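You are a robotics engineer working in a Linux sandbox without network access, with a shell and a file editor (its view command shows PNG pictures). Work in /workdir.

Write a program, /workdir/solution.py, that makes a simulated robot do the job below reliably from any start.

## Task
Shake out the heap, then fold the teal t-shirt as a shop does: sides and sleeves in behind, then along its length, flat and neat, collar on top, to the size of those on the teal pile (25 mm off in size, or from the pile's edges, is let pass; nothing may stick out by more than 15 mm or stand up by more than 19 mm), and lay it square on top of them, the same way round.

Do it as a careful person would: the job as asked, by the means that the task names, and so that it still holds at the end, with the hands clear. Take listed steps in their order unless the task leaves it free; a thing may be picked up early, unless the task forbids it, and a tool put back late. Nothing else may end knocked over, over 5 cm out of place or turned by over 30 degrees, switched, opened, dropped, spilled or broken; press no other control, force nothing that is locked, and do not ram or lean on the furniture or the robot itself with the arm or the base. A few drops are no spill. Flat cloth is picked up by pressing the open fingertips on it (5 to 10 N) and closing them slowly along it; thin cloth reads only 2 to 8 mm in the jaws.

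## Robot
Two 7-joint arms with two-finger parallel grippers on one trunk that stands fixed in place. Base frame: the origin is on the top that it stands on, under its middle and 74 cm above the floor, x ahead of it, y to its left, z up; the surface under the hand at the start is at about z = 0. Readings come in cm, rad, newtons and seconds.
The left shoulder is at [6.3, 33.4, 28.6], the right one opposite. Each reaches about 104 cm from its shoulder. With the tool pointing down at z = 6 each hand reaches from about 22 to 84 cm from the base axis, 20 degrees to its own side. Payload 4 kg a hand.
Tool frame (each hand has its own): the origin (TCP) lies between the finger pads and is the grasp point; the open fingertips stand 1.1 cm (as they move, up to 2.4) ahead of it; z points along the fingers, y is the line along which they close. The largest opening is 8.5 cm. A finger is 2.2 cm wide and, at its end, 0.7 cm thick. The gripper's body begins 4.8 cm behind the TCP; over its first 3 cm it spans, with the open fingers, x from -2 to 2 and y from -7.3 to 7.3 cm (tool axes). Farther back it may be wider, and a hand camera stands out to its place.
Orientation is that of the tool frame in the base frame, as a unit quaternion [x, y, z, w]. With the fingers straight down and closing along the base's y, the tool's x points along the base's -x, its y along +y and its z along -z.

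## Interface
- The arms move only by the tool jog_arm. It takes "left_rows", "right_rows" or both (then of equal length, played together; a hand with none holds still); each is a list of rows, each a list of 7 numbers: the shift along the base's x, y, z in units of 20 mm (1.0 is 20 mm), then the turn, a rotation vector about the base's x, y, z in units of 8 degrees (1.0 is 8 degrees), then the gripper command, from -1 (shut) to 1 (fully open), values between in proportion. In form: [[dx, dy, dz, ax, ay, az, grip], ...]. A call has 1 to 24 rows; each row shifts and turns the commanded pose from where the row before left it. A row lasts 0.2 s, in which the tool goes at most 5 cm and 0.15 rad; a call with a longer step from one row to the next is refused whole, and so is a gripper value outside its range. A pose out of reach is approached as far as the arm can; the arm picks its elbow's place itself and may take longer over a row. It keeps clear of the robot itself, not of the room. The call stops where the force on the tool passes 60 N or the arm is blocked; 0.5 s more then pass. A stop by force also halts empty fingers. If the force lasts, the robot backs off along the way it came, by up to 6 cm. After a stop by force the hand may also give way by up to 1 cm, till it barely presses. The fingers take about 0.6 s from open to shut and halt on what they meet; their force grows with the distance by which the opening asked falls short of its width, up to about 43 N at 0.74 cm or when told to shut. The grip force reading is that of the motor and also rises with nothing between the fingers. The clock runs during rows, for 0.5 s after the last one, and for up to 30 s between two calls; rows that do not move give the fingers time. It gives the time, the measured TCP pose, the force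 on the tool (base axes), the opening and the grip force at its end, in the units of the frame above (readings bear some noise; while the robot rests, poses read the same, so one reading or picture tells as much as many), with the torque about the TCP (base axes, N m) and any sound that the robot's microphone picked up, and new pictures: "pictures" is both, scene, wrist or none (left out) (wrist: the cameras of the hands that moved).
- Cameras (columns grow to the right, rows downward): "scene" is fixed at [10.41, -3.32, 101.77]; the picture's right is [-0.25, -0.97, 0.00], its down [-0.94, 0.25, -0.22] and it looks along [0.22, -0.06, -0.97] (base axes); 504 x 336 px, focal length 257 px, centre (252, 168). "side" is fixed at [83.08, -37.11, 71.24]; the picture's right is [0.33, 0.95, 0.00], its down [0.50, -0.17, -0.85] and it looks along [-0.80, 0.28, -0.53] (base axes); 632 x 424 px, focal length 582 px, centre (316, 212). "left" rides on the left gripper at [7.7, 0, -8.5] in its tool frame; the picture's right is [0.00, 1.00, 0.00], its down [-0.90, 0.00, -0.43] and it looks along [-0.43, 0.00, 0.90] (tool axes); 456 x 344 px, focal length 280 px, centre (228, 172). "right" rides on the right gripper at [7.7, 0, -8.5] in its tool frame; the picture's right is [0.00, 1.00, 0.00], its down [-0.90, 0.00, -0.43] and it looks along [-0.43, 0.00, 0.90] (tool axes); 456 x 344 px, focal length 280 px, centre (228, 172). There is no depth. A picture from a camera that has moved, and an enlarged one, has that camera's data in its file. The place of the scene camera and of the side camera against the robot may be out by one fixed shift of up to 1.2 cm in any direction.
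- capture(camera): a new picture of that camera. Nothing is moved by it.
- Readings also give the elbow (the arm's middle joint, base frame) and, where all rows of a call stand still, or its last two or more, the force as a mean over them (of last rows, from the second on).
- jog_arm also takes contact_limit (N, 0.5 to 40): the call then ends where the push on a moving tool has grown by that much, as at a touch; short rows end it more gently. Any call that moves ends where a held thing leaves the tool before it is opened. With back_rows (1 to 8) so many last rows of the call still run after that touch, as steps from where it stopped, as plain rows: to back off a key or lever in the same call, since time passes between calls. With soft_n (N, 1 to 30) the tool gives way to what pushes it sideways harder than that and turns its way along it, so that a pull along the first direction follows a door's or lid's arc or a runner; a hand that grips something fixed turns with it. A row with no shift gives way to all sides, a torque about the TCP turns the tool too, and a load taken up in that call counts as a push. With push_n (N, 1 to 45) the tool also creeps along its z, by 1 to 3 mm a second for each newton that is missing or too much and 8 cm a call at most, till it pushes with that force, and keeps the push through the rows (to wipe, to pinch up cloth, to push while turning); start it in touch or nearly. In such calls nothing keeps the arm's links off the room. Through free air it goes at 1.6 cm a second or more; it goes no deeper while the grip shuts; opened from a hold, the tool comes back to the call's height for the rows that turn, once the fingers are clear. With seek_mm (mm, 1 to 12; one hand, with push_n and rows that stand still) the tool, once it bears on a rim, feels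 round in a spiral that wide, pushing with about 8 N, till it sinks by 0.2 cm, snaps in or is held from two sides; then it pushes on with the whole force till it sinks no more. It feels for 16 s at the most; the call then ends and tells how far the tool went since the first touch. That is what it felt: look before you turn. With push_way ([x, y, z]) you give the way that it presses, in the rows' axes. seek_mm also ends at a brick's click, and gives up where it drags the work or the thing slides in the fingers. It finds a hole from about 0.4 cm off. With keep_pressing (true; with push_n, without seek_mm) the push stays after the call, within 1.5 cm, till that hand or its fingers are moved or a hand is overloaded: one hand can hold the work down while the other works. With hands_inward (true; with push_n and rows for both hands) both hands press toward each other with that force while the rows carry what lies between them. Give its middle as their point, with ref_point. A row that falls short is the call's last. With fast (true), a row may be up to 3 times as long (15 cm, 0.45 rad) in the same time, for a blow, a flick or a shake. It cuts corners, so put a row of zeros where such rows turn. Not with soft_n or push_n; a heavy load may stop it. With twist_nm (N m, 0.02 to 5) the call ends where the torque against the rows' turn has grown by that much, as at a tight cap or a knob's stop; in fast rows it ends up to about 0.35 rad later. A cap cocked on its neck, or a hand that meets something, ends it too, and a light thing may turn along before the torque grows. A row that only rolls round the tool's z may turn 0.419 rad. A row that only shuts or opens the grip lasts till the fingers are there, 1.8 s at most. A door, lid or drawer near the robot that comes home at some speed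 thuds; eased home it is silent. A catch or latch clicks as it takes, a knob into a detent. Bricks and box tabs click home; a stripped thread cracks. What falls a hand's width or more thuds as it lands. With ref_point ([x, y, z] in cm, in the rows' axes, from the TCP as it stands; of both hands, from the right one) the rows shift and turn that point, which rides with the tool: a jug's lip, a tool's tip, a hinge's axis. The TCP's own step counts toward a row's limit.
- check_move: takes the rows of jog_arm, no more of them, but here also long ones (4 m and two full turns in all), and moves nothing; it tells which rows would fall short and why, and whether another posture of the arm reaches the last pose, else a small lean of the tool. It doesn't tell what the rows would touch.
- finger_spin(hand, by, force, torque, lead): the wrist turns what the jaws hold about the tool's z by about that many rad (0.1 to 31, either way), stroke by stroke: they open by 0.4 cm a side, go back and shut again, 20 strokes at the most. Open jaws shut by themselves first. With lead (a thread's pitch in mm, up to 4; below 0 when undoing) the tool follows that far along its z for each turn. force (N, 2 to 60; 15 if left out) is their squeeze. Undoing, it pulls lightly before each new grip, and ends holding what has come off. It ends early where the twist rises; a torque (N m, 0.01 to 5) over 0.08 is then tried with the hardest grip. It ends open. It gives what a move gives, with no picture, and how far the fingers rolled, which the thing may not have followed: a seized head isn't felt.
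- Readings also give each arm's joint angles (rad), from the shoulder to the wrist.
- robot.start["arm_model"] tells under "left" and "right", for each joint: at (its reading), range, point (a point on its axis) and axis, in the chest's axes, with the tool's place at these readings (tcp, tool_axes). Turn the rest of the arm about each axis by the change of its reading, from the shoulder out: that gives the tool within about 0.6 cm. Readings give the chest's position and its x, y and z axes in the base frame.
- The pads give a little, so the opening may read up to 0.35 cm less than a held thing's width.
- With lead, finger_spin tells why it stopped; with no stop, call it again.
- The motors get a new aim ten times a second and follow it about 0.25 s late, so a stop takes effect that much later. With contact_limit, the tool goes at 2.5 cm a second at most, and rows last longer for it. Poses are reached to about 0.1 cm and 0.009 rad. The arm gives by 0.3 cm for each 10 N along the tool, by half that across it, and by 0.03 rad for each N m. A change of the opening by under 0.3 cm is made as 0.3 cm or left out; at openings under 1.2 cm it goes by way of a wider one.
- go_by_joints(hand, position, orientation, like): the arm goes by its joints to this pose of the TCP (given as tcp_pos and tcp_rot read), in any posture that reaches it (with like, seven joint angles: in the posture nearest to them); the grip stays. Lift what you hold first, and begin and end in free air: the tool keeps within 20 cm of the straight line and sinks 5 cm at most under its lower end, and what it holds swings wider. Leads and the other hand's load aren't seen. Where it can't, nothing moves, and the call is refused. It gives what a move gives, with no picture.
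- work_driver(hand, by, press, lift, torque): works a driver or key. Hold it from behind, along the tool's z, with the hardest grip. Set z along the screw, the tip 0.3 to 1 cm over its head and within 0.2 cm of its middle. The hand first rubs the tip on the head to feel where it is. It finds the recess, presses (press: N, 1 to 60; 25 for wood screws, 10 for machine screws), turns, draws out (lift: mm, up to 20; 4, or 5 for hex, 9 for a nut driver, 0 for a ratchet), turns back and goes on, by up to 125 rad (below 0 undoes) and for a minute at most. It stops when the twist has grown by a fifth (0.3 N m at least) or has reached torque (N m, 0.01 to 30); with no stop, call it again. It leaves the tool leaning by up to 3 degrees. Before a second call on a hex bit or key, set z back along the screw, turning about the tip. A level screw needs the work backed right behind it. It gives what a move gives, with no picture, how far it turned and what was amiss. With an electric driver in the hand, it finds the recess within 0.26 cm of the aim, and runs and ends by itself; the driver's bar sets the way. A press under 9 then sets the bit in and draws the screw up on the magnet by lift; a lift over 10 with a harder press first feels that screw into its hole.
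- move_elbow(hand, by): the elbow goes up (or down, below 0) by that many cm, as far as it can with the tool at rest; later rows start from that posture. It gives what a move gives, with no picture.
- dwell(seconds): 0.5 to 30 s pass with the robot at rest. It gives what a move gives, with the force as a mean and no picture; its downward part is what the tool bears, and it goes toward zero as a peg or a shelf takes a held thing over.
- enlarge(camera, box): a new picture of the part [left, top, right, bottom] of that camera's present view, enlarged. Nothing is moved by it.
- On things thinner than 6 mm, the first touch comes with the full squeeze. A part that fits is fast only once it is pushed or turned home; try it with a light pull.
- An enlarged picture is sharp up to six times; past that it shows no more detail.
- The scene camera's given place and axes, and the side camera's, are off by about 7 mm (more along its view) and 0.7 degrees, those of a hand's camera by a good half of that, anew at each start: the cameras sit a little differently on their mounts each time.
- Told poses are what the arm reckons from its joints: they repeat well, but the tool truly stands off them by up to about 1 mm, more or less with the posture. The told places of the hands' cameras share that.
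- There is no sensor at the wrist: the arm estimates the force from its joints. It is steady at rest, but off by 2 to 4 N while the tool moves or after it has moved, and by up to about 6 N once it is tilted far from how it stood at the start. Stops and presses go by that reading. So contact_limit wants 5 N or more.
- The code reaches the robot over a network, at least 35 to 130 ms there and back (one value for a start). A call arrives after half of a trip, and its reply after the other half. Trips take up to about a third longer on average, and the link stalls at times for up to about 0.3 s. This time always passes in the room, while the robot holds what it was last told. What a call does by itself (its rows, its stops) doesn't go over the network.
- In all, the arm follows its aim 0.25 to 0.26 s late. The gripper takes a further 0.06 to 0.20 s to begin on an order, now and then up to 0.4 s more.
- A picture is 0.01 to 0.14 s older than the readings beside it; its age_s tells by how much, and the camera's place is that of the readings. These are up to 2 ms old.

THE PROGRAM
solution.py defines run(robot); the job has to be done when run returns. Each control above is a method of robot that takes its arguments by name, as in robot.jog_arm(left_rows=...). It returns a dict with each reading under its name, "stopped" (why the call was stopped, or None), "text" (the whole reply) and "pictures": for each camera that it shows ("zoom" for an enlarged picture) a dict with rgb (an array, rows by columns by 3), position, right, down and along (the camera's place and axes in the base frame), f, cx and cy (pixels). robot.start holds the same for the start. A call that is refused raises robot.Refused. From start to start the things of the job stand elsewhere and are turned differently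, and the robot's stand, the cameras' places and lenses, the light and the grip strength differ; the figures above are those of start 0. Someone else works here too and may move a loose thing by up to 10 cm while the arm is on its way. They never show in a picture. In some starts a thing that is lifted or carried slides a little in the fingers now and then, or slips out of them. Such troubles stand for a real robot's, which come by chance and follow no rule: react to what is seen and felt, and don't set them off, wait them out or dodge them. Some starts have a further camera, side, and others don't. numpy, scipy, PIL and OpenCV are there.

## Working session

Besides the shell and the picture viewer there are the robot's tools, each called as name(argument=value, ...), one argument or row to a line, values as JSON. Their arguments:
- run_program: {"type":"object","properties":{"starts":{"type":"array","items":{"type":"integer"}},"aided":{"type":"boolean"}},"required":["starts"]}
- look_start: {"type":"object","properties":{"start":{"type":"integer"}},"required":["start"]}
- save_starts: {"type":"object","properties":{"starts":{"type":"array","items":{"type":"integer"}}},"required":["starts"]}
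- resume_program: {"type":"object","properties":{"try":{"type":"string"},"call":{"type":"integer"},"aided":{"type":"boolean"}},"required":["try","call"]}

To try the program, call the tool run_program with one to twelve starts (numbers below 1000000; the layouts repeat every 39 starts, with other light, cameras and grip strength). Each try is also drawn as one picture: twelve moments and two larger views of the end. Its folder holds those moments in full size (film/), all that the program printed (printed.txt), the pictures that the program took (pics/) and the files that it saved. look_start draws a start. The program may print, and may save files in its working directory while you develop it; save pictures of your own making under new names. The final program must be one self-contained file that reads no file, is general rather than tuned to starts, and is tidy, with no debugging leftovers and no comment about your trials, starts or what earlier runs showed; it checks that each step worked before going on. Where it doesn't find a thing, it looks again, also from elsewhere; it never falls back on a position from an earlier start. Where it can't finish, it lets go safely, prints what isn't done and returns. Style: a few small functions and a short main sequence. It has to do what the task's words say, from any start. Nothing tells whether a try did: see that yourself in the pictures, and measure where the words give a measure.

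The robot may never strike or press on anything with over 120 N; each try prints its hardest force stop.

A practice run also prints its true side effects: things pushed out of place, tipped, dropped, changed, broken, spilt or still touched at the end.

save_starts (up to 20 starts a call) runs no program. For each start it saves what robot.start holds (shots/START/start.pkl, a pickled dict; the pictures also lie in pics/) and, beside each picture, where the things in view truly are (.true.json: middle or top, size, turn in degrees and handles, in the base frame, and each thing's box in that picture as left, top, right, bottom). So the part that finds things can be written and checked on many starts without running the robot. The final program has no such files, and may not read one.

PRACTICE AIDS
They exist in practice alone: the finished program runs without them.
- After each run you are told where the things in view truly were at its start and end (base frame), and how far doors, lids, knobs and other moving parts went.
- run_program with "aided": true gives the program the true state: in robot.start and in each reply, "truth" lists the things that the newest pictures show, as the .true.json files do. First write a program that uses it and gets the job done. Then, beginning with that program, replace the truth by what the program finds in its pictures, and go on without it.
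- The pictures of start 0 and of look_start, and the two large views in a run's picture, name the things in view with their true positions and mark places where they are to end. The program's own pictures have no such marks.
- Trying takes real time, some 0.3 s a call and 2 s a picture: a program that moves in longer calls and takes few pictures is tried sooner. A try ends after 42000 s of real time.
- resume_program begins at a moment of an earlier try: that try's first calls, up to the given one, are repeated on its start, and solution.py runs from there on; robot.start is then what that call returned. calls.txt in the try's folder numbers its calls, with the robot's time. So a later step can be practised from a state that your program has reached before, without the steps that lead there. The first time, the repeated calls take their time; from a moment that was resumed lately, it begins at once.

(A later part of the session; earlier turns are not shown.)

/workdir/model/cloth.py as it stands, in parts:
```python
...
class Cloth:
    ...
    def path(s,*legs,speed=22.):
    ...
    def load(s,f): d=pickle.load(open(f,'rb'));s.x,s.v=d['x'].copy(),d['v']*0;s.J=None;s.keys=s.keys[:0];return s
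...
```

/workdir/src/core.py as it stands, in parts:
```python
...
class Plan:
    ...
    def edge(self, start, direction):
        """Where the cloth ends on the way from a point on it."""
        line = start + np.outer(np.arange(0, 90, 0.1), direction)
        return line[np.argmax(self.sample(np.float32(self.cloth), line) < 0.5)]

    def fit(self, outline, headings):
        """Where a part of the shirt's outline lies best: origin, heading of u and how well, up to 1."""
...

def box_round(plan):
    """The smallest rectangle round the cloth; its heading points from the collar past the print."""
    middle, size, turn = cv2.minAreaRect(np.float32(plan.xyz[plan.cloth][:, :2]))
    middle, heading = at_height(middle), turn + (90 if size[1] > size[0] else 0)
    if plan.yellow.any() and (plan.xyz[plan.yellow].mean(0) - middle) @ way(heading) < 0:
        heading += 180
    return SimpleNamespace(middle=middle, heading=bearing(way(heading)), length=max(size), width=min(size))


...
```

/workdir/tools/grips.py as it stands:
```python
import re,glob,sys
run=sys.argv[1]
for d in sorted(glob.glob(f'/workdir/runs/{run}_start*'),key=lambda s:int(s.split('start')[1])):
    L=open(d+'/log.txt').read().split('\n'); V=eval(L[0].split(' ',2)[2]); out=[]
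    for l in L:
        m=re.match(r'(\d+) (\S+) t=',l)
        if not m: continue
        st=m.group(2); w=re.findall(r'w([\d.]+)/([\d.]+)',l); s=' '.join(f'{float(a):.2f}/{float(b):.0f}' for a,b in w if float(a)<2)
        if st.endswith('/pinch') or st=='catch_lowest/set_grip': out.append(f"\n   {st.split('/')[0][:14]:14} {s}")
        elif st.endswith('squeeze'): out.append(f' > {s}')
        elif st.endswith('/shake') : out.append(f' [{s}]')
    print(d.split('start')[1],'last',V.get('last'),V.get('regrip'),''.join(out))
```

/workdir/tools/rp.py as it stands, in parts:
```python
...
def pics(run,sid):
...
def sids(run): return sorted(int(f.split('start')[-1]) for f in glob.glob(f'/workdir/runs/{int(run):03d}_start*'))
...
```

View /workdir/view/a.png

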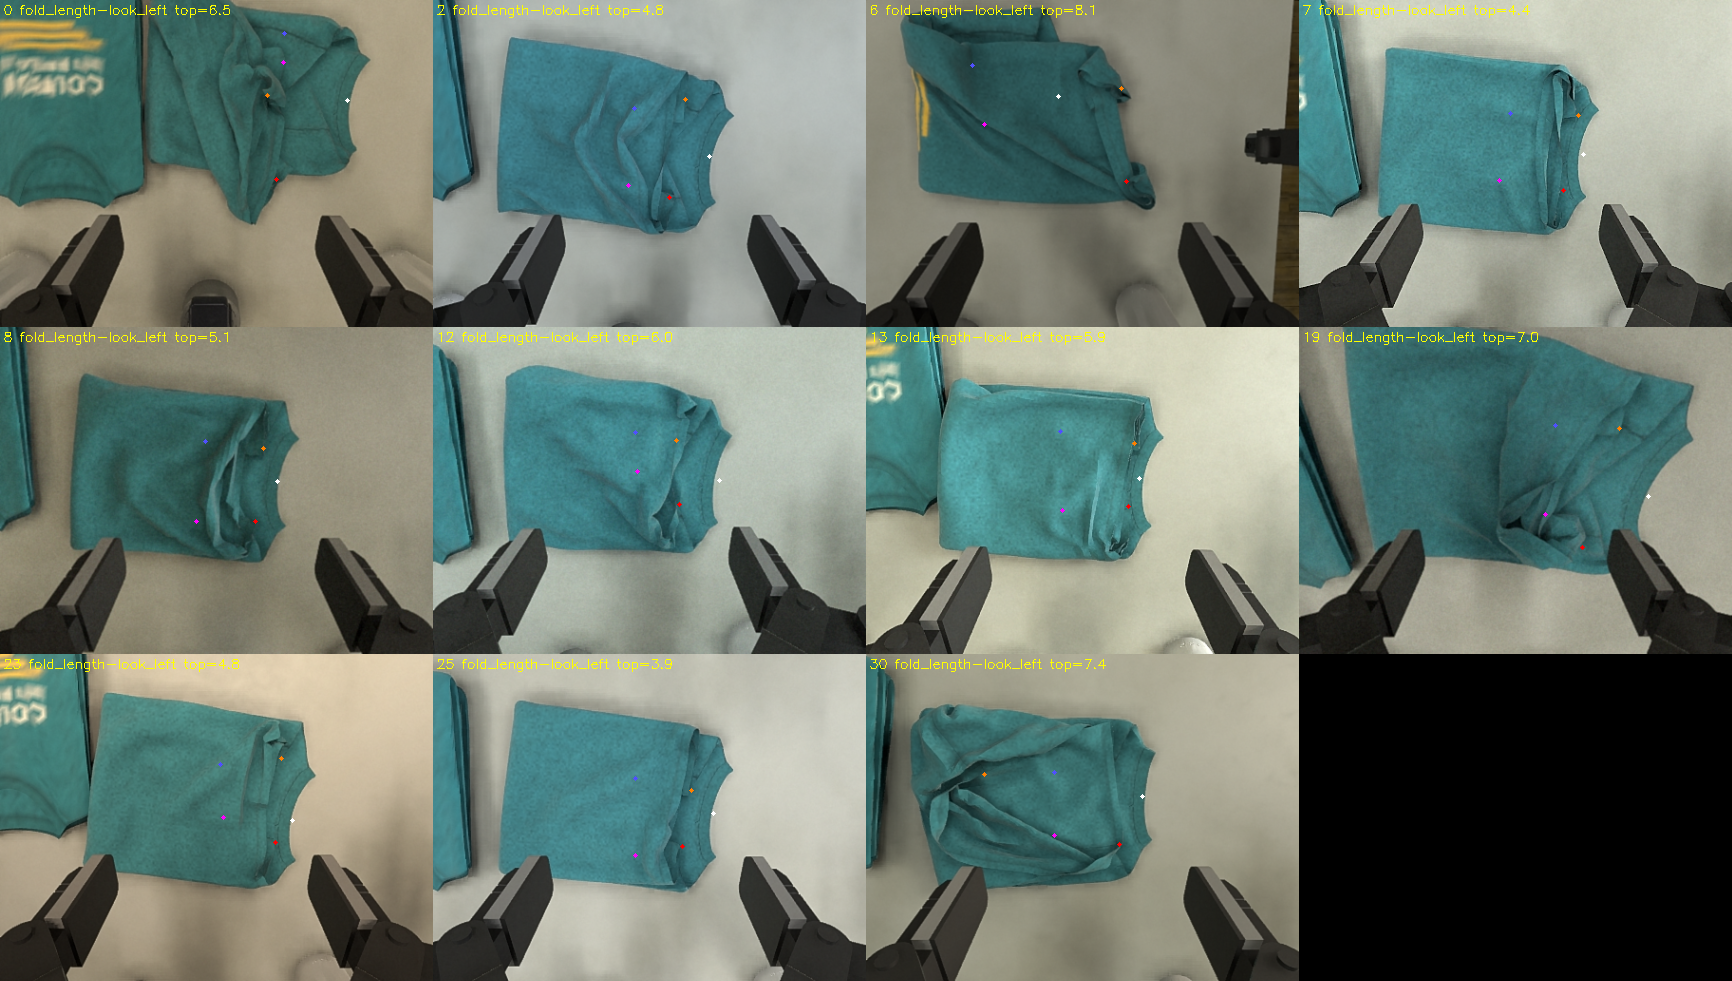

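```bash
cd /workdir; grep PIC runs/008_start6/log.txt | cut -c1-170; python tools/rp.py view/a.png 4 0.95 raw 8 6 'spread|dragged|folded|fold_sides|up_|over_|put_|end'; sed -n 114,155p old/src8/main.py
```

```text
4 PIC find_pile-look_left [[34.4, 5.2, 0.4], [23.7, 3.6, 0.2], [34.3, 17.3, 1.2], [31.2, -1.3, 0.1]] neck [14.3, 9.6, 0.4] open 0.12 top 14.5 box [[33.2, -2.7, 0.3], [32.
6 PIC find_pile-look_left [[34.4, 5.2, 0.4], [23.7, 3.6, 0.2], [34.3, 17.3, 1.2], [31.2, -1.3, 0.1]] neck [14.3, 9.6, 0.4] open 0.12 top 14.5 box [[33.2, -2.7, 0.3], [32.
9 PIC lift_heap-overview_right [[34.4, 5.2, 0.4], [23.7, 3.6, 0.2], [34.3, 17.3, 1.2], [31.2, -1.3, 0.1]] neck [14.3, 9.6, 0.4] open 0.12 top 14.5 box [[33.2, -2.7, 0.3],
13 PIC lift_heap-find_tip_left [[34.4, 5.2, 0.4], [23.7, 3.6, 0.2], [34.3, 17.3, 1.2], [31.2, -1.3, 0.1]] neck [14.3, 9.6, 0.4] open 0.12 top 14.5 box [[33.2, -2.7, 0.3],
22 PIC catch_lowest_right [[56.0, -1.3, 24.5], [53.1, -6.0, 45.9], [48.4, -8.6, 100.9], [48.2, -8.8, 34.7]] neck [52.7, -16.3, 69.5] open 0.07 top 102.7 box [[53.7, -18.7
24 PIC catch_lowest_right [[56.1, -1.3, 24.5], [53.1, -6.0, 45.9], [48.3, -8.6, 100.9], [48.2, -8.7, 34.7]] neck [52.6, -16.3, 69.5] open 0.07 top 102.7 box [[53.5, -18.8
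33 PIC lay_diagonal-look_left [[61.9, -49.5, 14.0], [39.9, -20.6, 0.4], [65.0, 25.0, 2.5], [25.3, -23.8, 0.1]] neck [37.3, 11.1, 0.2] open 0.57 top 15.9 box [[61.9, -49.5
49 PIC spread-overview_right [[19.3, -51.7, 1.4], [58.5, -55.0, 0.2], [75.1, -3.4, -1.8], [28.2, -0.7, 0.1]] neck [41.5, 12.1, 0.2] open 0.91 top 2.9 box [[59.0, -55.0, 1
61 PIC dragged_scene [[46.4, -48.9, 0.2], [26.3, -54.2, 15.0], [29.3, -1.5, 5.5], [54.5, -1.3, 0.2]] neck [25.1, 12.1, 9.6] open 0.46 top 24.8 box [[23.5, -56.5, 21.3], [
62 PIC dragged_side [[46.4, -48.9, 0.2], [26.4, -54.2, 15.0], [29.3, -1.5, 5.5], [54.5, -1.3, 0.2]] neck [25.3, 12.1, 9.6] open 0.46 top 24.8 box [[23.6, -56.6, 21.3], [5
64 PIC folded_scene [[47.3, -49.0, 0.2], [49.0, -54.0, 0.2], [43.5, -1.4, 0.8], [54.6, -1.3, 0.1]] neck [43.8, 12.8, 0.6] open 0.52 top 4.6 box [[34.2, -54.7, 1.4], [57.6
65 PIC folded_side [[47.3, -49.0, 0.2], [49.0, -54.0, 0.2], [43.5, -1.4, 0.8], [54.6, -1.3, 0.1]] neck [43.8, 12.8, 0.6] open 0.52 top 4.5 box [[34.2, -54.7, 1.4], [57.6,
71 PIC fold_sides-overview_right [[47.2, -49.1, 0.2], [48.8, -54.0, 0.2], [43.6, -1.9, 0.7], [54.8, -2.2, 0.1]] neck [44.6, 11.9, 0.4] open 0.52 top 4.5 box [[33.5, -54.7
78 PIC up_scene [[39.5, -15.3, 7.5], [43.9, -6.0, 12.8], [41.4, -3.2, 18.3], [30.0, -13.6, 8.1]] neck [39.4, -5.6, 4.8] open 0.11 top 44.6 box [[30.8, -16.2, 8.9], [50.4,
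79 PIC up_side [[39.8, -15.9, 7.6], [44.0, -6.2, 12.8], [41.7, -3.5, 18.3], [30.0, -13.8, 8.1]] neck [39.7, -6.0, 4.8] open 0.1 top 44.6 box [[30.8, -16.5, 8.9], [50.3, -
81 PIC over_scene [[40.8, 28.6, 7.8], [35.8, 40.7, 12.9], [32.1, 41.5, 19.1], [36.0, 21.7, 9.1]] neck [33.5, 39.2, 4.9] open 0.11 top 44.5 box [[38.3, 20.5, 10.2], [39.2,
82 PIC over_side [[40.9, 28.6, 7.9], [36.0, 40.7, 12.9], [32.2, 41.5, 19.1], [36.2, 21.3, 9.2]] neck [33.3, 39.0, 4.9] open 0.11 top 44.5 box [[38.6, 20.3, 10.4], [39.4, 
84 PIC put_scene [[43.4, 27.5, 5.1], [44.4, 41.0, 5.9], [45.9, 41.6, 6.0], [47.7, 21.1, 0.1]] neck [32.9, 37.8, 3.5] open 0.31 top 9.8 box [[38.4, 20.2, 2.7], [69.2, 28.6
85 PIC put_side [[43.4, 27.5, 5.1], [44.4, 41.0, 5.9], [45.9, 41.6, 6.0], [47.7, 21.1, 0.1]] neck [32.9, 37.8, 3.5] open 0.31 top 9.8 box [[38.4, 20.2, 2.7], [69.2, 28.6,
91 PIC end0_left [[43.5, 27.4, 5.1], [44.4, 41.0, 5.9], [45.9, 41.6, 5.9], [49.2, 20.7, 0.1]] neck [33.8, 37.9, 4.1] open 0.32 top 9.8 box [[40.1, 19.6, 2.6], [71.5, 29.5
93 PIC end1_left [[43.5, 27.4, 5.1], [44.4, 41.0, 5.9], [45.9, 41.6, 5.9], [49.2, 20.7, 0.1]] neck [33.8, 37.9, 4.1] open 0.32 top 9.8 box [[40.1, 19.6, 2.6], [71.5, 29.5
94 PIC end_side [[43.5, 27.4, 5.1], [44.4, 41.0, 5.9], [45.9, 41.6, 5.9], [49.2, 20.7, 0.1]] neck [33.8, 37.9, 4.1] open 0.32 top 9.8 box [[40.1, 19.6, 2.6], [71.5, 29.5,
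97 PIC endlow_right [[43.5, 27.4, 5.1], [44.4, 41.0, 5.9], [45.9, 41.6, 5.9], [49.2, 20.7, 0.1]] neck [33.8, 37.9, 4.1] open 0.32 top 9.8 box [[40.1, 19.6, 2.6], [71.5, 2
105 PIC post0_left [[43.5, 27.3, 5.1], [44.3, 40.8, 5.6], [46.1, 41.4, 5.9], [49.2, 20.7, 0.1]] neck [34.4, 37.9, 4.1] open 0.32 top 10.2 box [[39.9, 19.1, 1.6], [70.0, 2
107 PIC post1_left [[43.5, 27.3, 5.1], [44.3, 40.8, 5.6], [46.1, 41.4, 5.9], [49.2, 20.7, 0.1]] neck [34.4, 37.9, 4.1] open 0.32 top 10.2 box [[39.9, 19.1, 1.6], [70.0, 2
108 PIC post_side [[43.5, 27.3, 5.1], [44.3, 40.8, 5.6], [46.1, 41.4, 5.9], [49.2, 20.7, 0.1]] neck [34.4, 37.9, 4.1] open 0.32 top 10.2 box [[39.9, 19.1, 1.6], [70.0, 27
111 PIC postlow_right [[43.5, 27.3, 5.1], [44.3, 40.8, 5.6], [46.1, 41.4, 5.9], [49.2, 20.7, 0.1]] neck [34.4, 37.9, 4.1] open 0.32 top 10.2 box [[39.9, 19.1, 1.6], [70.0
def spread(arms, pile, plan):
    origin, heading, score = plan.fit(SLEEVE, range(-90, 10, 3))
    note("diagonal", neck=origin + 2.2 * way(heading), heading=heading, score=score)
    p, left = origin + 8.8 * way(heading) + 21 * way(heading - 90), pile.collar_y - 8.5
    arms.pinch({"left": (p, heading)})
    arms.move({"left": (p + [3, 3, 20], heading - 15), "right": ([52, left - 52, 26], -90)}, along_y(left, left - 54, 1.5)(42, 59))
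    both = along_y(left, arms.stretch(9), 1.5)
    arms.move(both(42, 59))
    arms.shake(HANDS, 2)
    x = max(14, pile.far - 52)
    arms.move(both(pile.far + 8, 54), both(pile.far + 9, 27), both(pile.far - 12, 15), both(x + 2, 7), both(x, 3.5))
    arms.release(HANDS)
    return overview(arms, pile)


def fold_sides(arms, pile, plan):
    half = V.width / 2
    origin, heading, score = plan.fit([(3.5, -13)] + COLLAR + [(4.3, 15)], range(-111, -66, 3))
    u, v = way(heading), way(heading + 90)
    low = plan.edge(origin + 30 * u + 5 * v, u) - 8 * u
    far = plan.edge(low, v)
    on_line = far - (HALF_HEM + 0.3 - half) * v
    shoulder = origin + 6 * u + half * v
    u = unit(on_line - shoulder)
    hem = plan.edge(on_line - 8 * u, u) - 2.5 * u
    note("flat", neck=origin + 2.2 * way(heading), heading=heading, score=score, far=far, shoulder=shoulder, hem=hem, yellow=plan.yellow.sum() * CELL ** 2)
    arms.pinch({"left": (shoulder, bearing(u)), "right": (hem, bearing(u))}, opening=V.ridge)
    left = pile.collar_y - 6
    both = along_y(left, left - min(np.linalg.norm(hem - shoulder) - 1, 57))
    arms.move(both((shoulder[0] + hem[0]) / 2 - 6, 20), both(48, 58))
    both = along_y(left, arms.stretch(8))
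    arms.move(both(48, 58))
    arms.shake(HANDS, 1)
    x = np.clip(pile.far - 44, 18, V.xmax)
    arms.move(both(pile.far + 8, 54), both(pile.far + 9, 27), both(x, 26))
    peek("dragged")
    fold = x + 17.7 - (HALF_HEM - half) - 0.7
    arms.move(both(fold + 1, V.width), both(fold + 10, V.width - 6), both(fold + V.width - 5, 8, 0.6 * V.lean), both(fold + V.width - 2.2, 3.6, V.lean), step=3)
    peek("folded")
    arms.release(HANDS, {hand: np.array([4.0, 0, 0.5]) for hand in HANDS}, 2.5)
    return overview(arms, pile)
```

View /workdir/view/a.png

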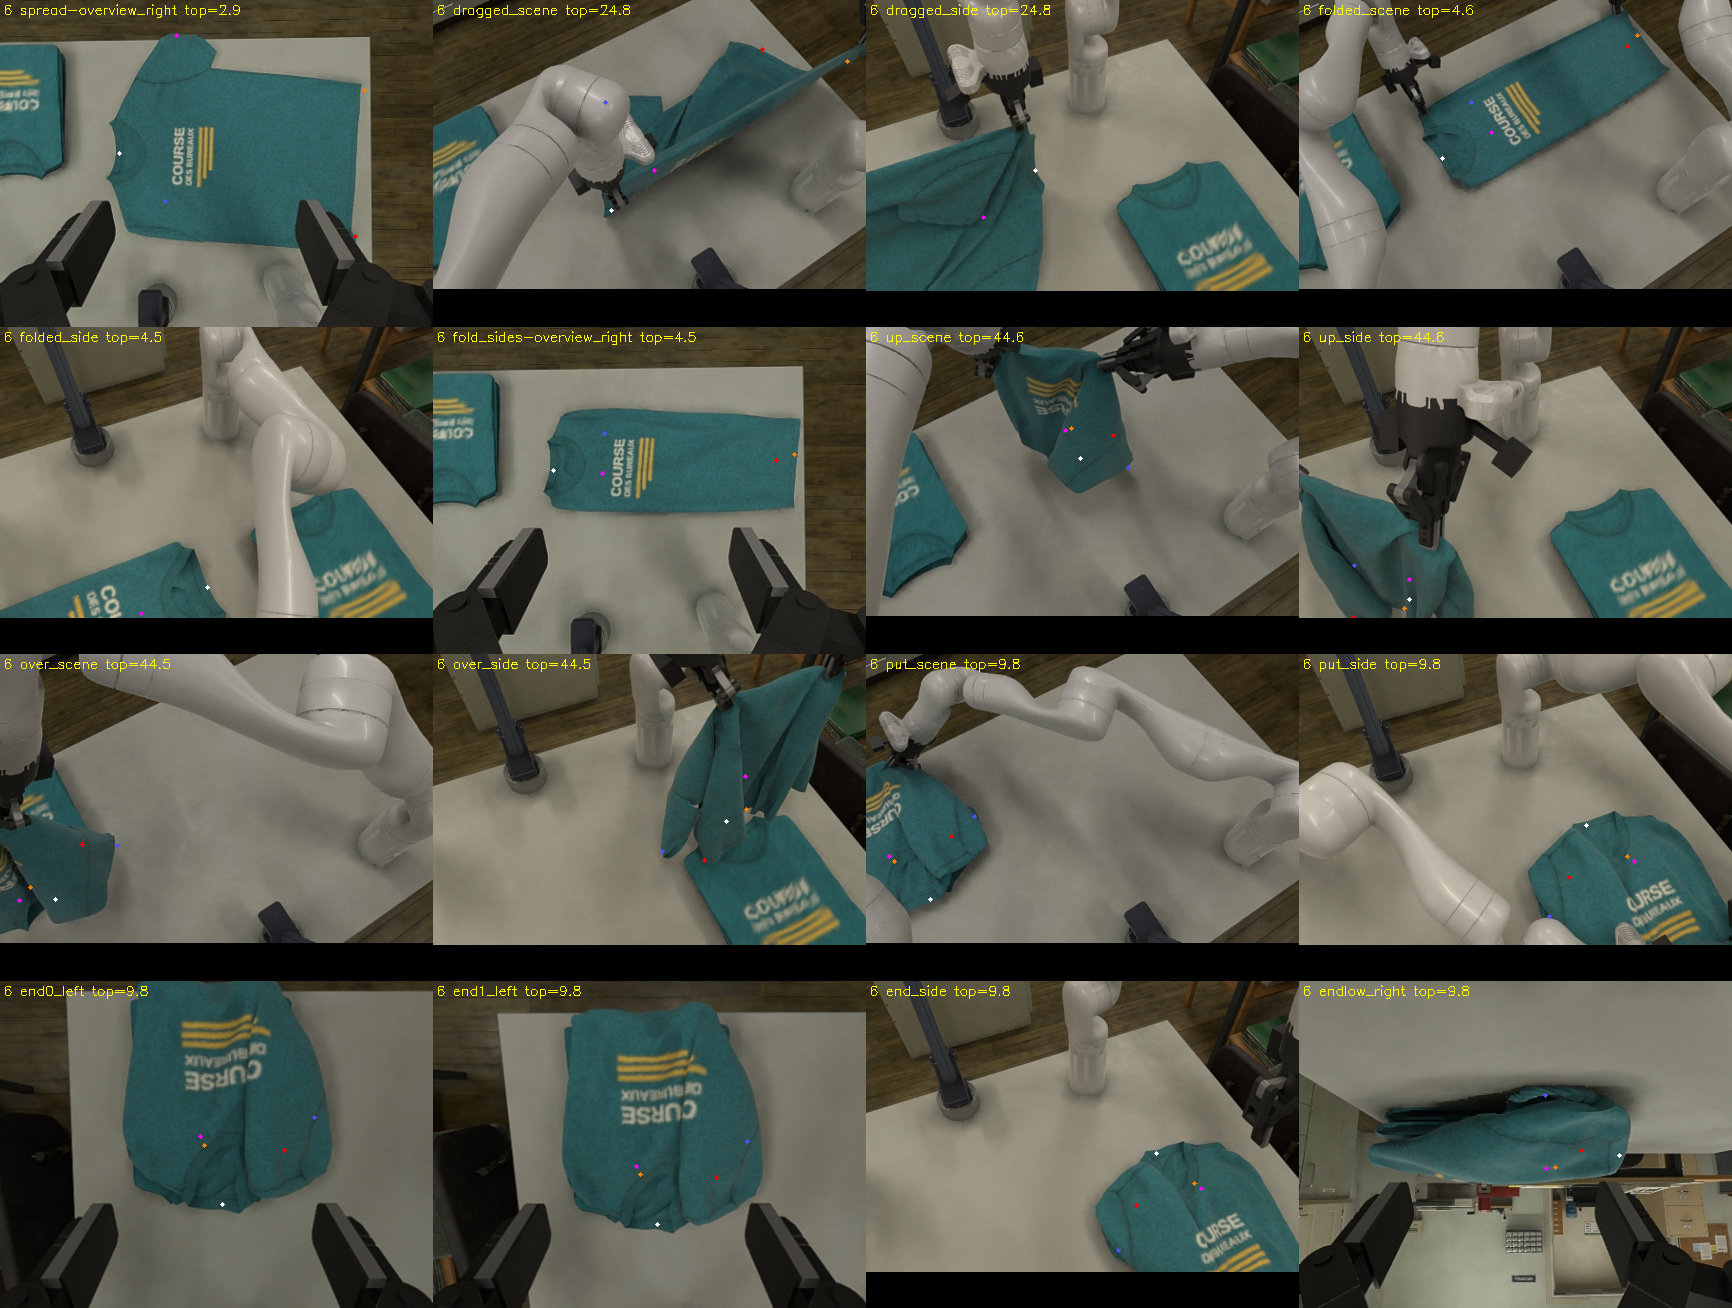

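```bash
cd /workdir; python tools/rp.py view/a.png 4 1.0 raw 15 7,8,12,25,13 'over_side|put_side|end0|endlow'; grep -h -E 'lay_on_pile/(pinch|release)' runs/015_start7/log.txt | cut -c1-200
```

```text
116 lay_on_pile/pinch/move t=314.5 real=5503 | [49.52, -19.78, 10.31] F[-0.2, 0.9, 1.8] w7.51/0.1 | [26.69, -17.55, 10.29] F[-1.0, -0.4, -0.5] w7.51/0.1 
117 lay_on_pile/pinch/move t=315.9 real=5514 | [49.64, -19.76, 3.31] F[0.9, -1.3, 0.7] w7.51/0.0 | [26.68, -17.48, 3.39] F[0.1, 1.4, -1.7] w7.51/0.1 
118 lay_on_pile/pinch t=325.1 real=5744 | [49.77, -19.94, 3.25] F[0.6, 1.4, 10.2] w0.84/24.5 | [26.82, -17.3, 3.14] F[0.6, 3.9, 10.3] w0.79/12.1 
119 lay_on_pile/pinch/squeeze t=327.6 real=5798 | [49.77, -19.94, 3.25] F[0.6, 1.5, 10.3] w0.84/24.8 | [26.84, -17.24, 3.45] F[1.2, 0.7, 3.0] w0.55/22.9 
128 lay_on_pile/release/set_grip t=342.9 real=6076 | [32.67, 41.48, 8.03] F[0.0, -1.0, 1.6] w3.05/0.1 | [34.76, 18.54, 7.72] F[-0.1, 0.3, 1.7] w2.95/0.0 
129 lay_on_pile/release/move t=345.7 real=6099 | [34.01, 40.89, 23.85] F[1.7, 0.3, 0.5] w3.05/0.2 | [36.16, 18.04, 23.77] F[1.7, 0.6, -1.9] w2.95/0.2 
```

View /workdir/view/a.png

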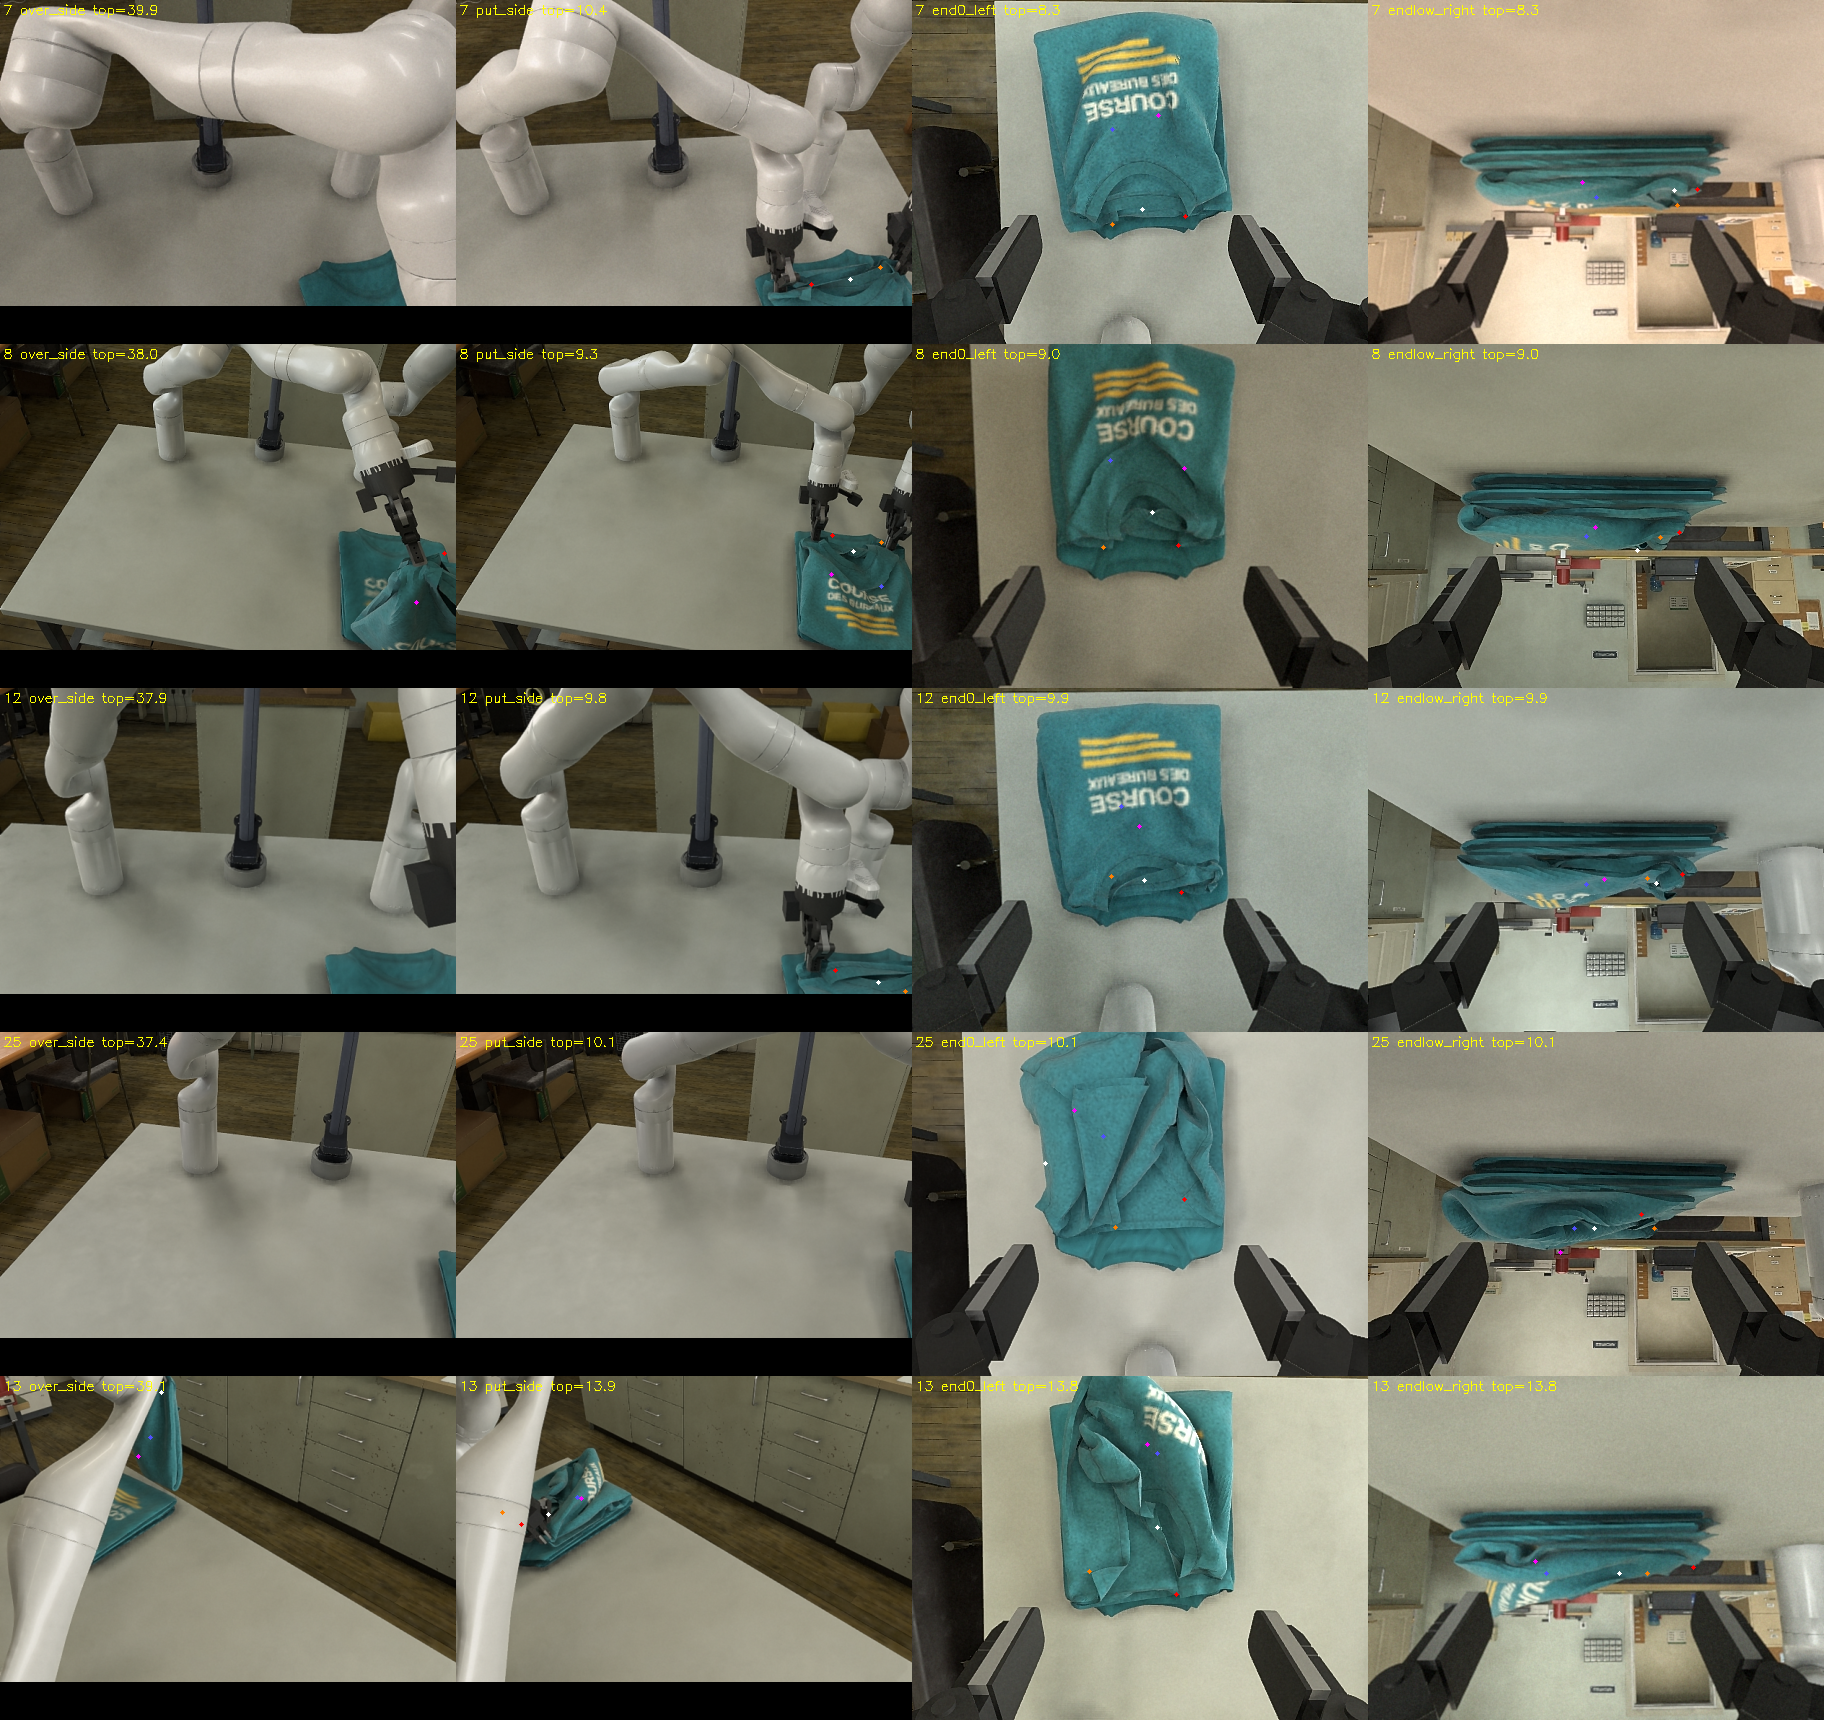

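```bash
cd /workdir; cat > tools/endnum.py <<'E'
"""truth in the pile's frame: endnum.py RUN sids|all TAGREGEX"""
import sys,re,numpy as np; sys.path.insert(0,'/workdir/tools')
from rp import pics,sids
run,ss,pat=sys.argv[1:4]
for sid in (sids(run) if ss=='all' else ss.split(',')):
    log=open(f'/workdir/runs/{int(run):03d}_start{sid}/log.txt').read()
    P=eval(re.search(r'## true (.*)',log).group(1)); c,yaw=max(P,key=lambda p:p[0][2]); a=np.radians((yaw+180)%180-90)
    f=lambda p:np.r_[(np.array(p[:2])-c[:2])@np.array([[np.cos(a),-np.sin(a)],[np.sin(a),np.cos(a)]]),p[2]].round(1).tolist()
    for tag,fn,t in pics(run,sid):
        if re.search(pat,tag) and t:
            B=np.array([f(p) for p in t['box']]); s=B[np.argsort(B[:,0])]; near,far=s[:2].mean(0),s[2:].mean(0)
            w=np.linalg.norm(s[0,:2]-s[1,:2]); 
            print(sid,tag,f"near={near[0]+18.6:+.1f} far={far[0]-18.6:+.1f} y={near[1]:+.1f}/{far[1]:+.1f} width={w:.1f} top={t['top']} neck={f(t['neck'])} hems={[f(p) for p in t['own_corners'][:2]]} sleeves={[f(p) for p in t['own_corners'][2:]]}")
E
python tools/endnum.py 15 7,8,12 'put_side|end0'; cat tools/hm.py; cat shots/0/pics/000_scene.true.json | python -c "import json,sys; [print(t) for t in json.load(sys.stdin)['things']]"
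```

```text
7 put_side near=+7.9 far=-2.6 y=+1.0/+1.2 width=28.3 top=10.4 neck=[-9.0, 1.4, 8.5] hems=[[-9.3, -5.9, 8.7], [-10.0, 7.4, 9.3]] sleeves=[[2.7, -2.7, 4.4], [1.0, 4.9, 5.9]]
7 end0_left near=+3.9 far=-2.6 y=+0.0/+1.2 width=27.0 top=8.3 neck=[-12.2, 1.6, 5.1] hems=[[-14.0, -5.2, 5.8], [-13.6, 6.4, 7.3]] sleeves=[[2.6, -2.7, 4.4], [1.0, 4.9, 5.9]]
8 put_side near=+7.9 far=-0.8 y=-0.1/+0.0 width=24.8 top=9.3 neck=[-5.6, -1.6, 7.9] hems=[[-11.2, -5.9, 6.6], [-11.0, 6.5, 6.6]] sleeves=[[0.5, -7.0, 5.3], [2.1, 4.8, 5.2]]
8 end0_left near=+7.8 far=-0.7 y=+0.4/+0.0 width=26.4 top=9.0 neck=[-6.1, -1.7, 8.0] hems=[[-11.6, -5.8, 5.8], [-11.8, 6.2, 5.1]] sleeves=[[0.7, -7.0, 5.2], [2.1, 4.8, 5.2]]
12 put_side near=+8.3 far=-1.9 y=+1.0/+0.6 width=26.1 top=9.8 neck=[-8.1, 1.0, 6.9] hems=[[-11.0, -5.0, 6.0], [-8.5, 6.4, 4.2]] sleeves=[[-0.4, 1.2, 5.2], [2.6, 4.0, 5.6]]
12 end0_left near=+5.5 far=-1.8 y=+0.8/+0.6 width=22.4 top=9.9 neck=[-9.1, 1.0, 5.9] hems=[[-11.5, -5.0, 5.2], [-8.4, 6.2, 4.3]] sleeves=[[-0.4, 1.2, 5.2], [2.7, 4.0, 5.6]]
# hm.py out run sids [tag] : height maps of the end state
import sys,os,re; sys.path.insert(0,os.path.dirname(__file__))
from stereo import *
import rp
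out,run,ss=sys.argv[1:4]; tags=(sys.argv[4] if len(sys.argv)>4 else 'end').split(','); ims=[]
for sid in (rp.sids(run) if ss=='all' else ss.split(',')):
    P={t:(load(f),tr) for t,f,tr in rp.pics(run,sid)}
    for tag in tags:
        if tag+'1_left' not in P: continue
        cams=[P[tag+'0_left'][0],P[tag+'1_left'][0]]; m=[cams[0]['position'][0]+4,cams[0]['position'][1]]
        Z,ok,q=heights(cams,m,half=(23,19)); tr=P[tag+'0_left'][1]; on=ok&(Z>4.2)
        print(sid,tag,np.percentile(Z[on],[5,25,50,75,95,99.5]).round(1),tr and tr['top'])
        a=show(Z,ok,4,9); b=np.ascontiguousarray(ortho(cams[1],m[0]-23,m[0]+23,m[1]-19,m[1]+19,0.2,5.5)); k=1.5
        im=cv2.resize(np.hstack([a[:b.shape[0],:b.shape[1]],b[:a.shape[0],:a.shape[1]]]),None,fx=k,fy=k); cv2.putText(im,f"{sid} {tag} top={tr and tr['top']} med={np.median(Z[on]):.1f}",(3,14),0,0.5,(255,255,255),1); ims.append(im)
save(out,tile(ims,3))
{'name': 'teal t-shirt', 'centre': [18.2, -11.7, 4.4], 'corners': [[26.0, -20.1, 0.3], [26.8, 2.0, 0.7], [11.3, -0.4, 0.2], [10.8, -18.2, 6.2]], 'top_z': 14.5, 'own_corners': [[27.6, -12.3, 0.4], [16.8, -13.4, 0.2], [28.1, -0.2, 1.2], [24.0, -18.6, 0.1]], 'lies_open': 0.12, 'neck': [7.7, -6.9, 0.4], 'box': [231, 176, 297, 234]}
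{'name': 'folded teal t-shirt', 'centre': [36.9, 24.4, 2.9], 'size': [28.6, 37.2, 2.0], 'yaw': 90.0, 'tilt': 0, 'foot_top_z': [2.0, 3.9], 'box': [127, 130, 210, 230]}
{'name': 'folded teal t-shirt', 'centre': [35.1, 25.3, 0.9], 'size': [28.6, 37.2, 2.0], 'yaw': 87.0, 'tilt': 0, 'foot_top_z': [-0.4, 2.2], 'box': [135, 136, 208, 231]}
```

```bash
cd /workdir; cat > tools/pknum.py <<'E'
"""packet numbers from the fold_length look"""
import sys,re,numpy as np; sys.path.insert(0,'/workdir/tools')
from rp import pics,sids
from common import load
G={}; exec(open('/workdir/src/core.py').read(),G)
run,ss,pat=sys.argv[1:4]
for sid in (sids(run) if ss=='all' else ss.split(',')):
    for tag,fn,t in pics(run,sid):
        if not re.search(pat,tag): continue
        c=load(fn); pl=G['Plan'](c,1.0); n=np.array(t['neck']); 
        from scipy import ndimage
        lab,_=ndimage.label(pl.cloth); B=np.array(t['box']); k=lab[tuple(np.int32((B.mean(0)[:2]-G['CORNER'])/0.3))]; pl.cloth=lab==k
        o,h,s=pl.fit([(3.5,-13),*G['COLLAR'],(3.5,13)],range(60,120,3)); u,v=G['way'](h),G['way'](h+90); b=G['box_round'](pl)
        f=lambda p:[round(float((np.array(p)-o)@a),1) for a in (u,v)]+[p[2]]
        print(sid,'h',round(h),'s',round(s,2),'box',round(b.length,1),round(b.width,1),'P',[round((pl.edge(o+15*u+d*v,u)-o)@u,1) for d in (-10,0,10)],'neck',f(n),'hems',[f(p) for p in t['own_corners'][:2]],'box',[f(p)[:2] for p in B],'top',t['top'])
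E
python tools/pknum.py 15 2,7,8,12,13,23,25 'fold_length-look'; python tools/grips.py 015
```

```text
2 h 80 s 0.92 box 38.3 29.2 P [np.float64(38.1), np.float64(38.2), np.float64(37.4)] neck [2.3, -0.3, np.float64(0.2)] hems [[8.1, 7.3, 2.9], [8.2, -8.9, 1.6]] box [[2.5, -11.3], [37.9, -14.2], [36.8, 14.6], [2.9, 11.9]] top 4.8
7 h 84 s 0.89 box 35.6 29.0 P [np.float64(35.3), np.float64(35.8), np.float64(35.7)] neck [1.2, -0.0, np.float64(0.2)] hems [[4.1, 6.3, 1.5], [2.9, -6.5, 0.7]] box [[1.5, -11.2], [34.6, -13.7], [34.4, 13.9], [2.3, 13.4]] top 4.4
8 h 82 s 0.86 box 36.8 29.1 P [np.float64(36.5), np.float64(37.0), np.float64(36.6)] neck [2.0, -0.0, np.float64(0.2)] hems [[5.2, 7.0, 2.3], [5.4, -5.2, 1.7]] box [[3.1, -13.3], [35.4, -13.3], [35.4, 15.0], [3.2, 13.7]] top 5.1
12 h 84 s 0.81 box 37.4 29.9 P [np.float64(37.6), np.float64(37.4), np.float64(36.6)] neck [0.8, -0.2, np.float64(0.2)] hems [[7.2, 4.4, 2.3], [9.0, -6.1, 1.0]] box [[3.1, -12.9], [34.9, -12.5], [35.2, 15.0], [2.8, 12.7]] top 6.0
13 h 84 s 0.85 box 49.3 36.2 P [np.float64(35.7), np.float64(49.4), np.float64(35.9)] neck [2.7, -0.5, np.float64(0.2)] hems [[3.9, 4.5, 0.5], [4.3, -6.1, 0.7]] box [[3.8, -14.1], [35.6, -12.2], [35.2, 14.5], [3.3, 12.2]] top 5.9
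23 h 78 s 0.89 box 54.8 32.8 P [np.float64(36.1), np.float64(36.2), np.float64(35.3)] neck [1.5, 0.6, np.float64(0.2)] hems [[3.6, 4.9, 1.0], [6.0, -9.0, 1.6]] box [[3.5, -14.8], [34.8, -12.5], [34.2, 15.4], [2.1, 12.5]] top 4.8
25 h 81 s 0.92 box 37.4 29.2 P [np.float64(37.0), np.float64(37.3), np.float64(37.2)] neck [1.4, -0.0, np.float64(0.2)] hems [[6.0, 6.2, 1.4], [6.0, -3.5, 1.1]] box [[1.7, -11.3], [35.5, -12.9], [36.1, 15.2], [3.9, 14.3]] top 3.9
0 last 2.3 (0.45, 1.0) 
   lift_heap      0.84/23 [0.76/20]
   catch_lowest   0.36/43 0.76/20 [0.36/43 0.72/18]
   take_shoulder  0.36/43 0.48/8 > 0.36/42 0.32/43 [0.36/43 0.32/42]
   take_far_line  0.40/5 0.20/43 > 0.20/43 0.20/43 [0.20/42 0.20/42]
   take_far_line  0.40/43 0.36/42 [0.40/43 0.36/42]
   fold_far_side  0.24/43 0.20/43
   fold_length    0.80/19 0.68/13 > 0.76/19 0.64/11 > 0.76/19 0.44/43
   lay_on_pile    0.76/20 0.40/43
2 last 2.3 (0.7, 1.0) 
   lift_heap      0.76/14 > 0.73/20 [0.68/20]
   catch_lowest   0.32/30 0.68/19 [0.32/30 0.68/19]
   take_shoulder  0.32/30 0.43/6 > 0.32/30 0.32/30 [0.32/30 0.32/30]
   take_far_line  0.49/8 0.41/6 > 0.35/29 0.32/30 [0.35/30 0.32/30]
   take_far_line  0.49/8 0.43/6 > 0.35/30 0.32/30 [0.35/30 0.32/29]
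   fold_far_side  0.24/30 0.27/8 > 0.24/30 0.24/22
   fold_length    0.73/6 0.43/30 > 0.41/9 0.43/30 > 0.35/11 0.43/30
   lay_on_pile    0.16/30 0.08/30
6 last 0.75 (0.45, 1.0) 
   lift_heap      0.84/6 > 0.66/20 [0.66/20]
   catch_lowest   0.24/35 0.66/20 [0.24/34 0.63/19]
   take_shoulder  0.24/35 0.28/34 [0.24/35 0.28/34]
   take_far_line  0.77/4 0.21/23 > 0.32/35 0.21/23 [0.32/34 0.21/23]
   take_far_line  0.28/29 0.32/32 [0.28/28 0.32/32]
   fold_far_side  0.24/32 0.24/29
   fold_length    0.63/4 0.73/8 > 0.38/35 0.56/27
   lay_on_pile    0.00/25 0.00/28
7 last 0.75 (1.0, 1.0) 
   lift_heap      0.79/8 > 0.65/9 > 0.48/30 [0.48/31]
   catch_lowest   0.31/19 0.48/31 [0.31/19 0.43/31]
   take_shoulder  0.31/18 0.53/4 > 0.31/19 0.36/10 > 0.31/19 0.31/31 [0.31/19 0.31/31]
   take_far_line  0.60/6 0.31/31 > 0.36/12 0.31/31 > 0.31/31 0.31/31 [0.31/31 0.31/30]
   take_far_line  0.29/31 0.60/6 > 0.29/31 0.41/31 [0.29/30 0.41/31]
   fold_far_side  0.36/31 0.19/31
   fold_length    0.72/10 0.84/10 > 0.67/16 0.60/7 > 0.67/17 0.48/31
   lay_on_pile    0.84/24 0.79/12 > 0.84/25 0.55/23
8 last 0.75 (0.7, 1.0) 
   lift_heap      0.85/8 > 0.79/6 > 0.56/25 [0.49/23]
   catch_lowest   0.32/25 0.49/23 [0.29/24 0.49/23]
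   take_shoulder  0.29/25 0.23/21 [0.29/25 0.20/20]
   take_far_line  0.76/3 0.23/23 > 0.32/25 0.23/23 [0.32/25 0.23/23]
   take_far_line  0.59/3 0.68/4 > 0.29/24 0.36/24 [0.29/25 0.36/25]
   fold_far_side  0.32/25 0.20/23
   fold_length    0.76/3 0.43/25 > 0.40/25 0.43/25
   lay_on_pile    0.72/5 0.68/14 > 0.40/25 0.43/26
12 last 2.3 (0.45, 1.0) 
   lift_heap      0.64/15 > 0.64/15 > 0.52/36 [0.52/36]
   catch_lowest   0.29/36 0.52/36 [0.29/36 0.52/36]
   take_shoulder  0.29/36 0.40/35 [0.29/36 0.36/36]
   take_far_line  0.48/25 0.36/10 > 0.48/24 0.33/36 [0.48/24 0.33/36]
   take_far_line  0.23/9 0.44/7 > 0.20/36 0.33/36 [0.20/36 0.33/36]
   fold_far_side  0.40/13 0.29/11 > 0.33/36 0.23/36
   fold_length    0.23/5 0.16/36 > 0.20/35 0.16/36
   lay_on_pile    0.64/14 0.68/30 > 0.64/14 0.68/29 > 0.56/35 0.68/29
13 last 0.75 (1.0, 1.0) 
   lift_heap      0.56/26 [0.52/24]
   catch_lowest   0.40/36 0.52/24 [0.40/36 0.52/24]
   take_shoulder  0.40/35 0.36/30 [0.40/36 0.32/30]
   take_far_line  0.36/34 0.32/34 [0.36/34 0.32/34]
   take_far_line  0.28/34 0.32/36 [0.24/34 0.32/36]
   fold_far_side  0.44/36 0.28/36
   fold_length    0.76/10 0.88/6 > 0.68/19 0.44/36
   lay_on_pile    0.84/9 0.84/23 > 0.52/36 0.84/24
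19 last 0.75 (0.7, 1.0) 
   lift_heap      0.76/12 > 0.55/31 [0.55/31]
   catch_lowest   0.29/31 0.55/30 [0.29/31 0.51/31]
   take_shoulder  0.29/31 0.25/31 [0.29/30 0.25/31]
   take_far_line  0.61/6 0.61/4 > 0.40/31 0.32/31 [0.40/30 0.32/31]
   take_far_line  0.55/5 0.61/6 > 0.36/30 0.36/31 [0.36/30 0.36/31]
   fold_far_side  0.55/3 0.21/30 > 0.29/31 0.21/31
   fold_length    0.72/6 0.68/6 > 0.68/5 0.32/30 > 0.44/31 0.32/31
   lay_on_pile    0.00/25 0.00/25
21 last 2.3 (0.7, 1.0) 
   lift_heap      0.53/40 [0.47/40]
   catch_lowest   0.28/40 0.47/39 [0.28/40 0.47/40]
   take_shoulder  0.28/40 0.31/10 > 0.28/40 0.25/40 [0.28/39 0.25/40]
   take_far_line  0.31/7 0.40/8 > 0.25/40 0.28/40 [0.25/39 0.28/40]
   take_far_line  0.43/5 0.31/40 > 0.25/35 0.31/40 [0.25/35 0.31/40]
   fold_far_side  0.25/40 0.25/15 > 0.25/40 0.19/36
   fold_length    0.47/9 0.87/11 > 0.37/35 0.84/10 > 0.37/35 0.78/17
23 last 2.3 (1.0, 1.0) 
   lift_heap      0.60/11 > 0.44/27 [0.44/27]
   catch_lowest   0.36/6 0.44/26 > 0.36/6 0.44/26 > 0.32/12 0.44/26 [0.32/12 0.40/27]
   take_shoulder  0.32/26 0.44/5 > 0.32/27 0.36/8 > 0.32/26 0.32/27 [0.32/26 0.32/27]
   take_far_line  0.40/6 0.40/3 > 0.36/10 0.24/6 > 0.32/27 0.24/4 [0.32/27 0.24/5]
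   take_far_line  0.52/6 0.44/16 > 0.32/26 0.44/16 [0.32/27 0.40/27]
   fold_far_side  0.24/27 0.32/4 > 0.24/27 0.20/27
   fold_length    0.32/5 0.68/10 > 0.28/8 0.60/17 > 0.28/10 0.60/17
   lay_on_pile    0.00/20 0.00/21
25 last 2.3 (1.0, 1.0) 
   lift_heap      0.72/13 > 0.68/17 [0.65/18]
   catch_lowest   0.29/26 0.65/17 [0.29/26 0.65/17]
   take_shoulder  0.29/26 0.47/4 > 0.29/25 0.32/26 [0.29/26 0.32/26]
   take_far_line  0.25/26 0.44/3 > 0.25/26 0.32/10 > 0.25/26 0.32/8 [0.25/26 0.32/8]
   take_far_line  0.55/3 0.40/26 > 0.32/10 0.40/25 > 0.32/8 0.40/26 [0.32/8 0.36/26]
   fold_far_side  0.44/7 0.36/4 > 0.32/26 0.25/5 > 0.32/26 0.25/11
   fold_length    0.65/5 0.68/6 > 0.44/26 0.36/26
   lay_on_pile    0.68/22 0.36/7 > 0.68/22 0.21/7 > 0.68/22 0.15/26
30 last 0.75 (0.45, 1.0) 
   lift_heap      0.80/9 > 0.56/25 [0.56/23]
   catch_lowest   0.27/38 0.56/24 [0.27/38 0.53/22]
   take_shoulder  0.27/38 0.24/37 [0.27/38 0.24/37]
   take_far_line  0.32/36 0.32/38 [0.32/36 0.32/37]
   take_far_line  0.20/32 0.32/31 [0.20/32 0.32/31]
   fold_far_side  0.20/30 0.27/30
   fold_length    0.15/38 0.12/23
   lay_on_pile    0.71/7 0.68/10 > 0.44/38 0.59/6 > 0.44/38 0.36/37
```

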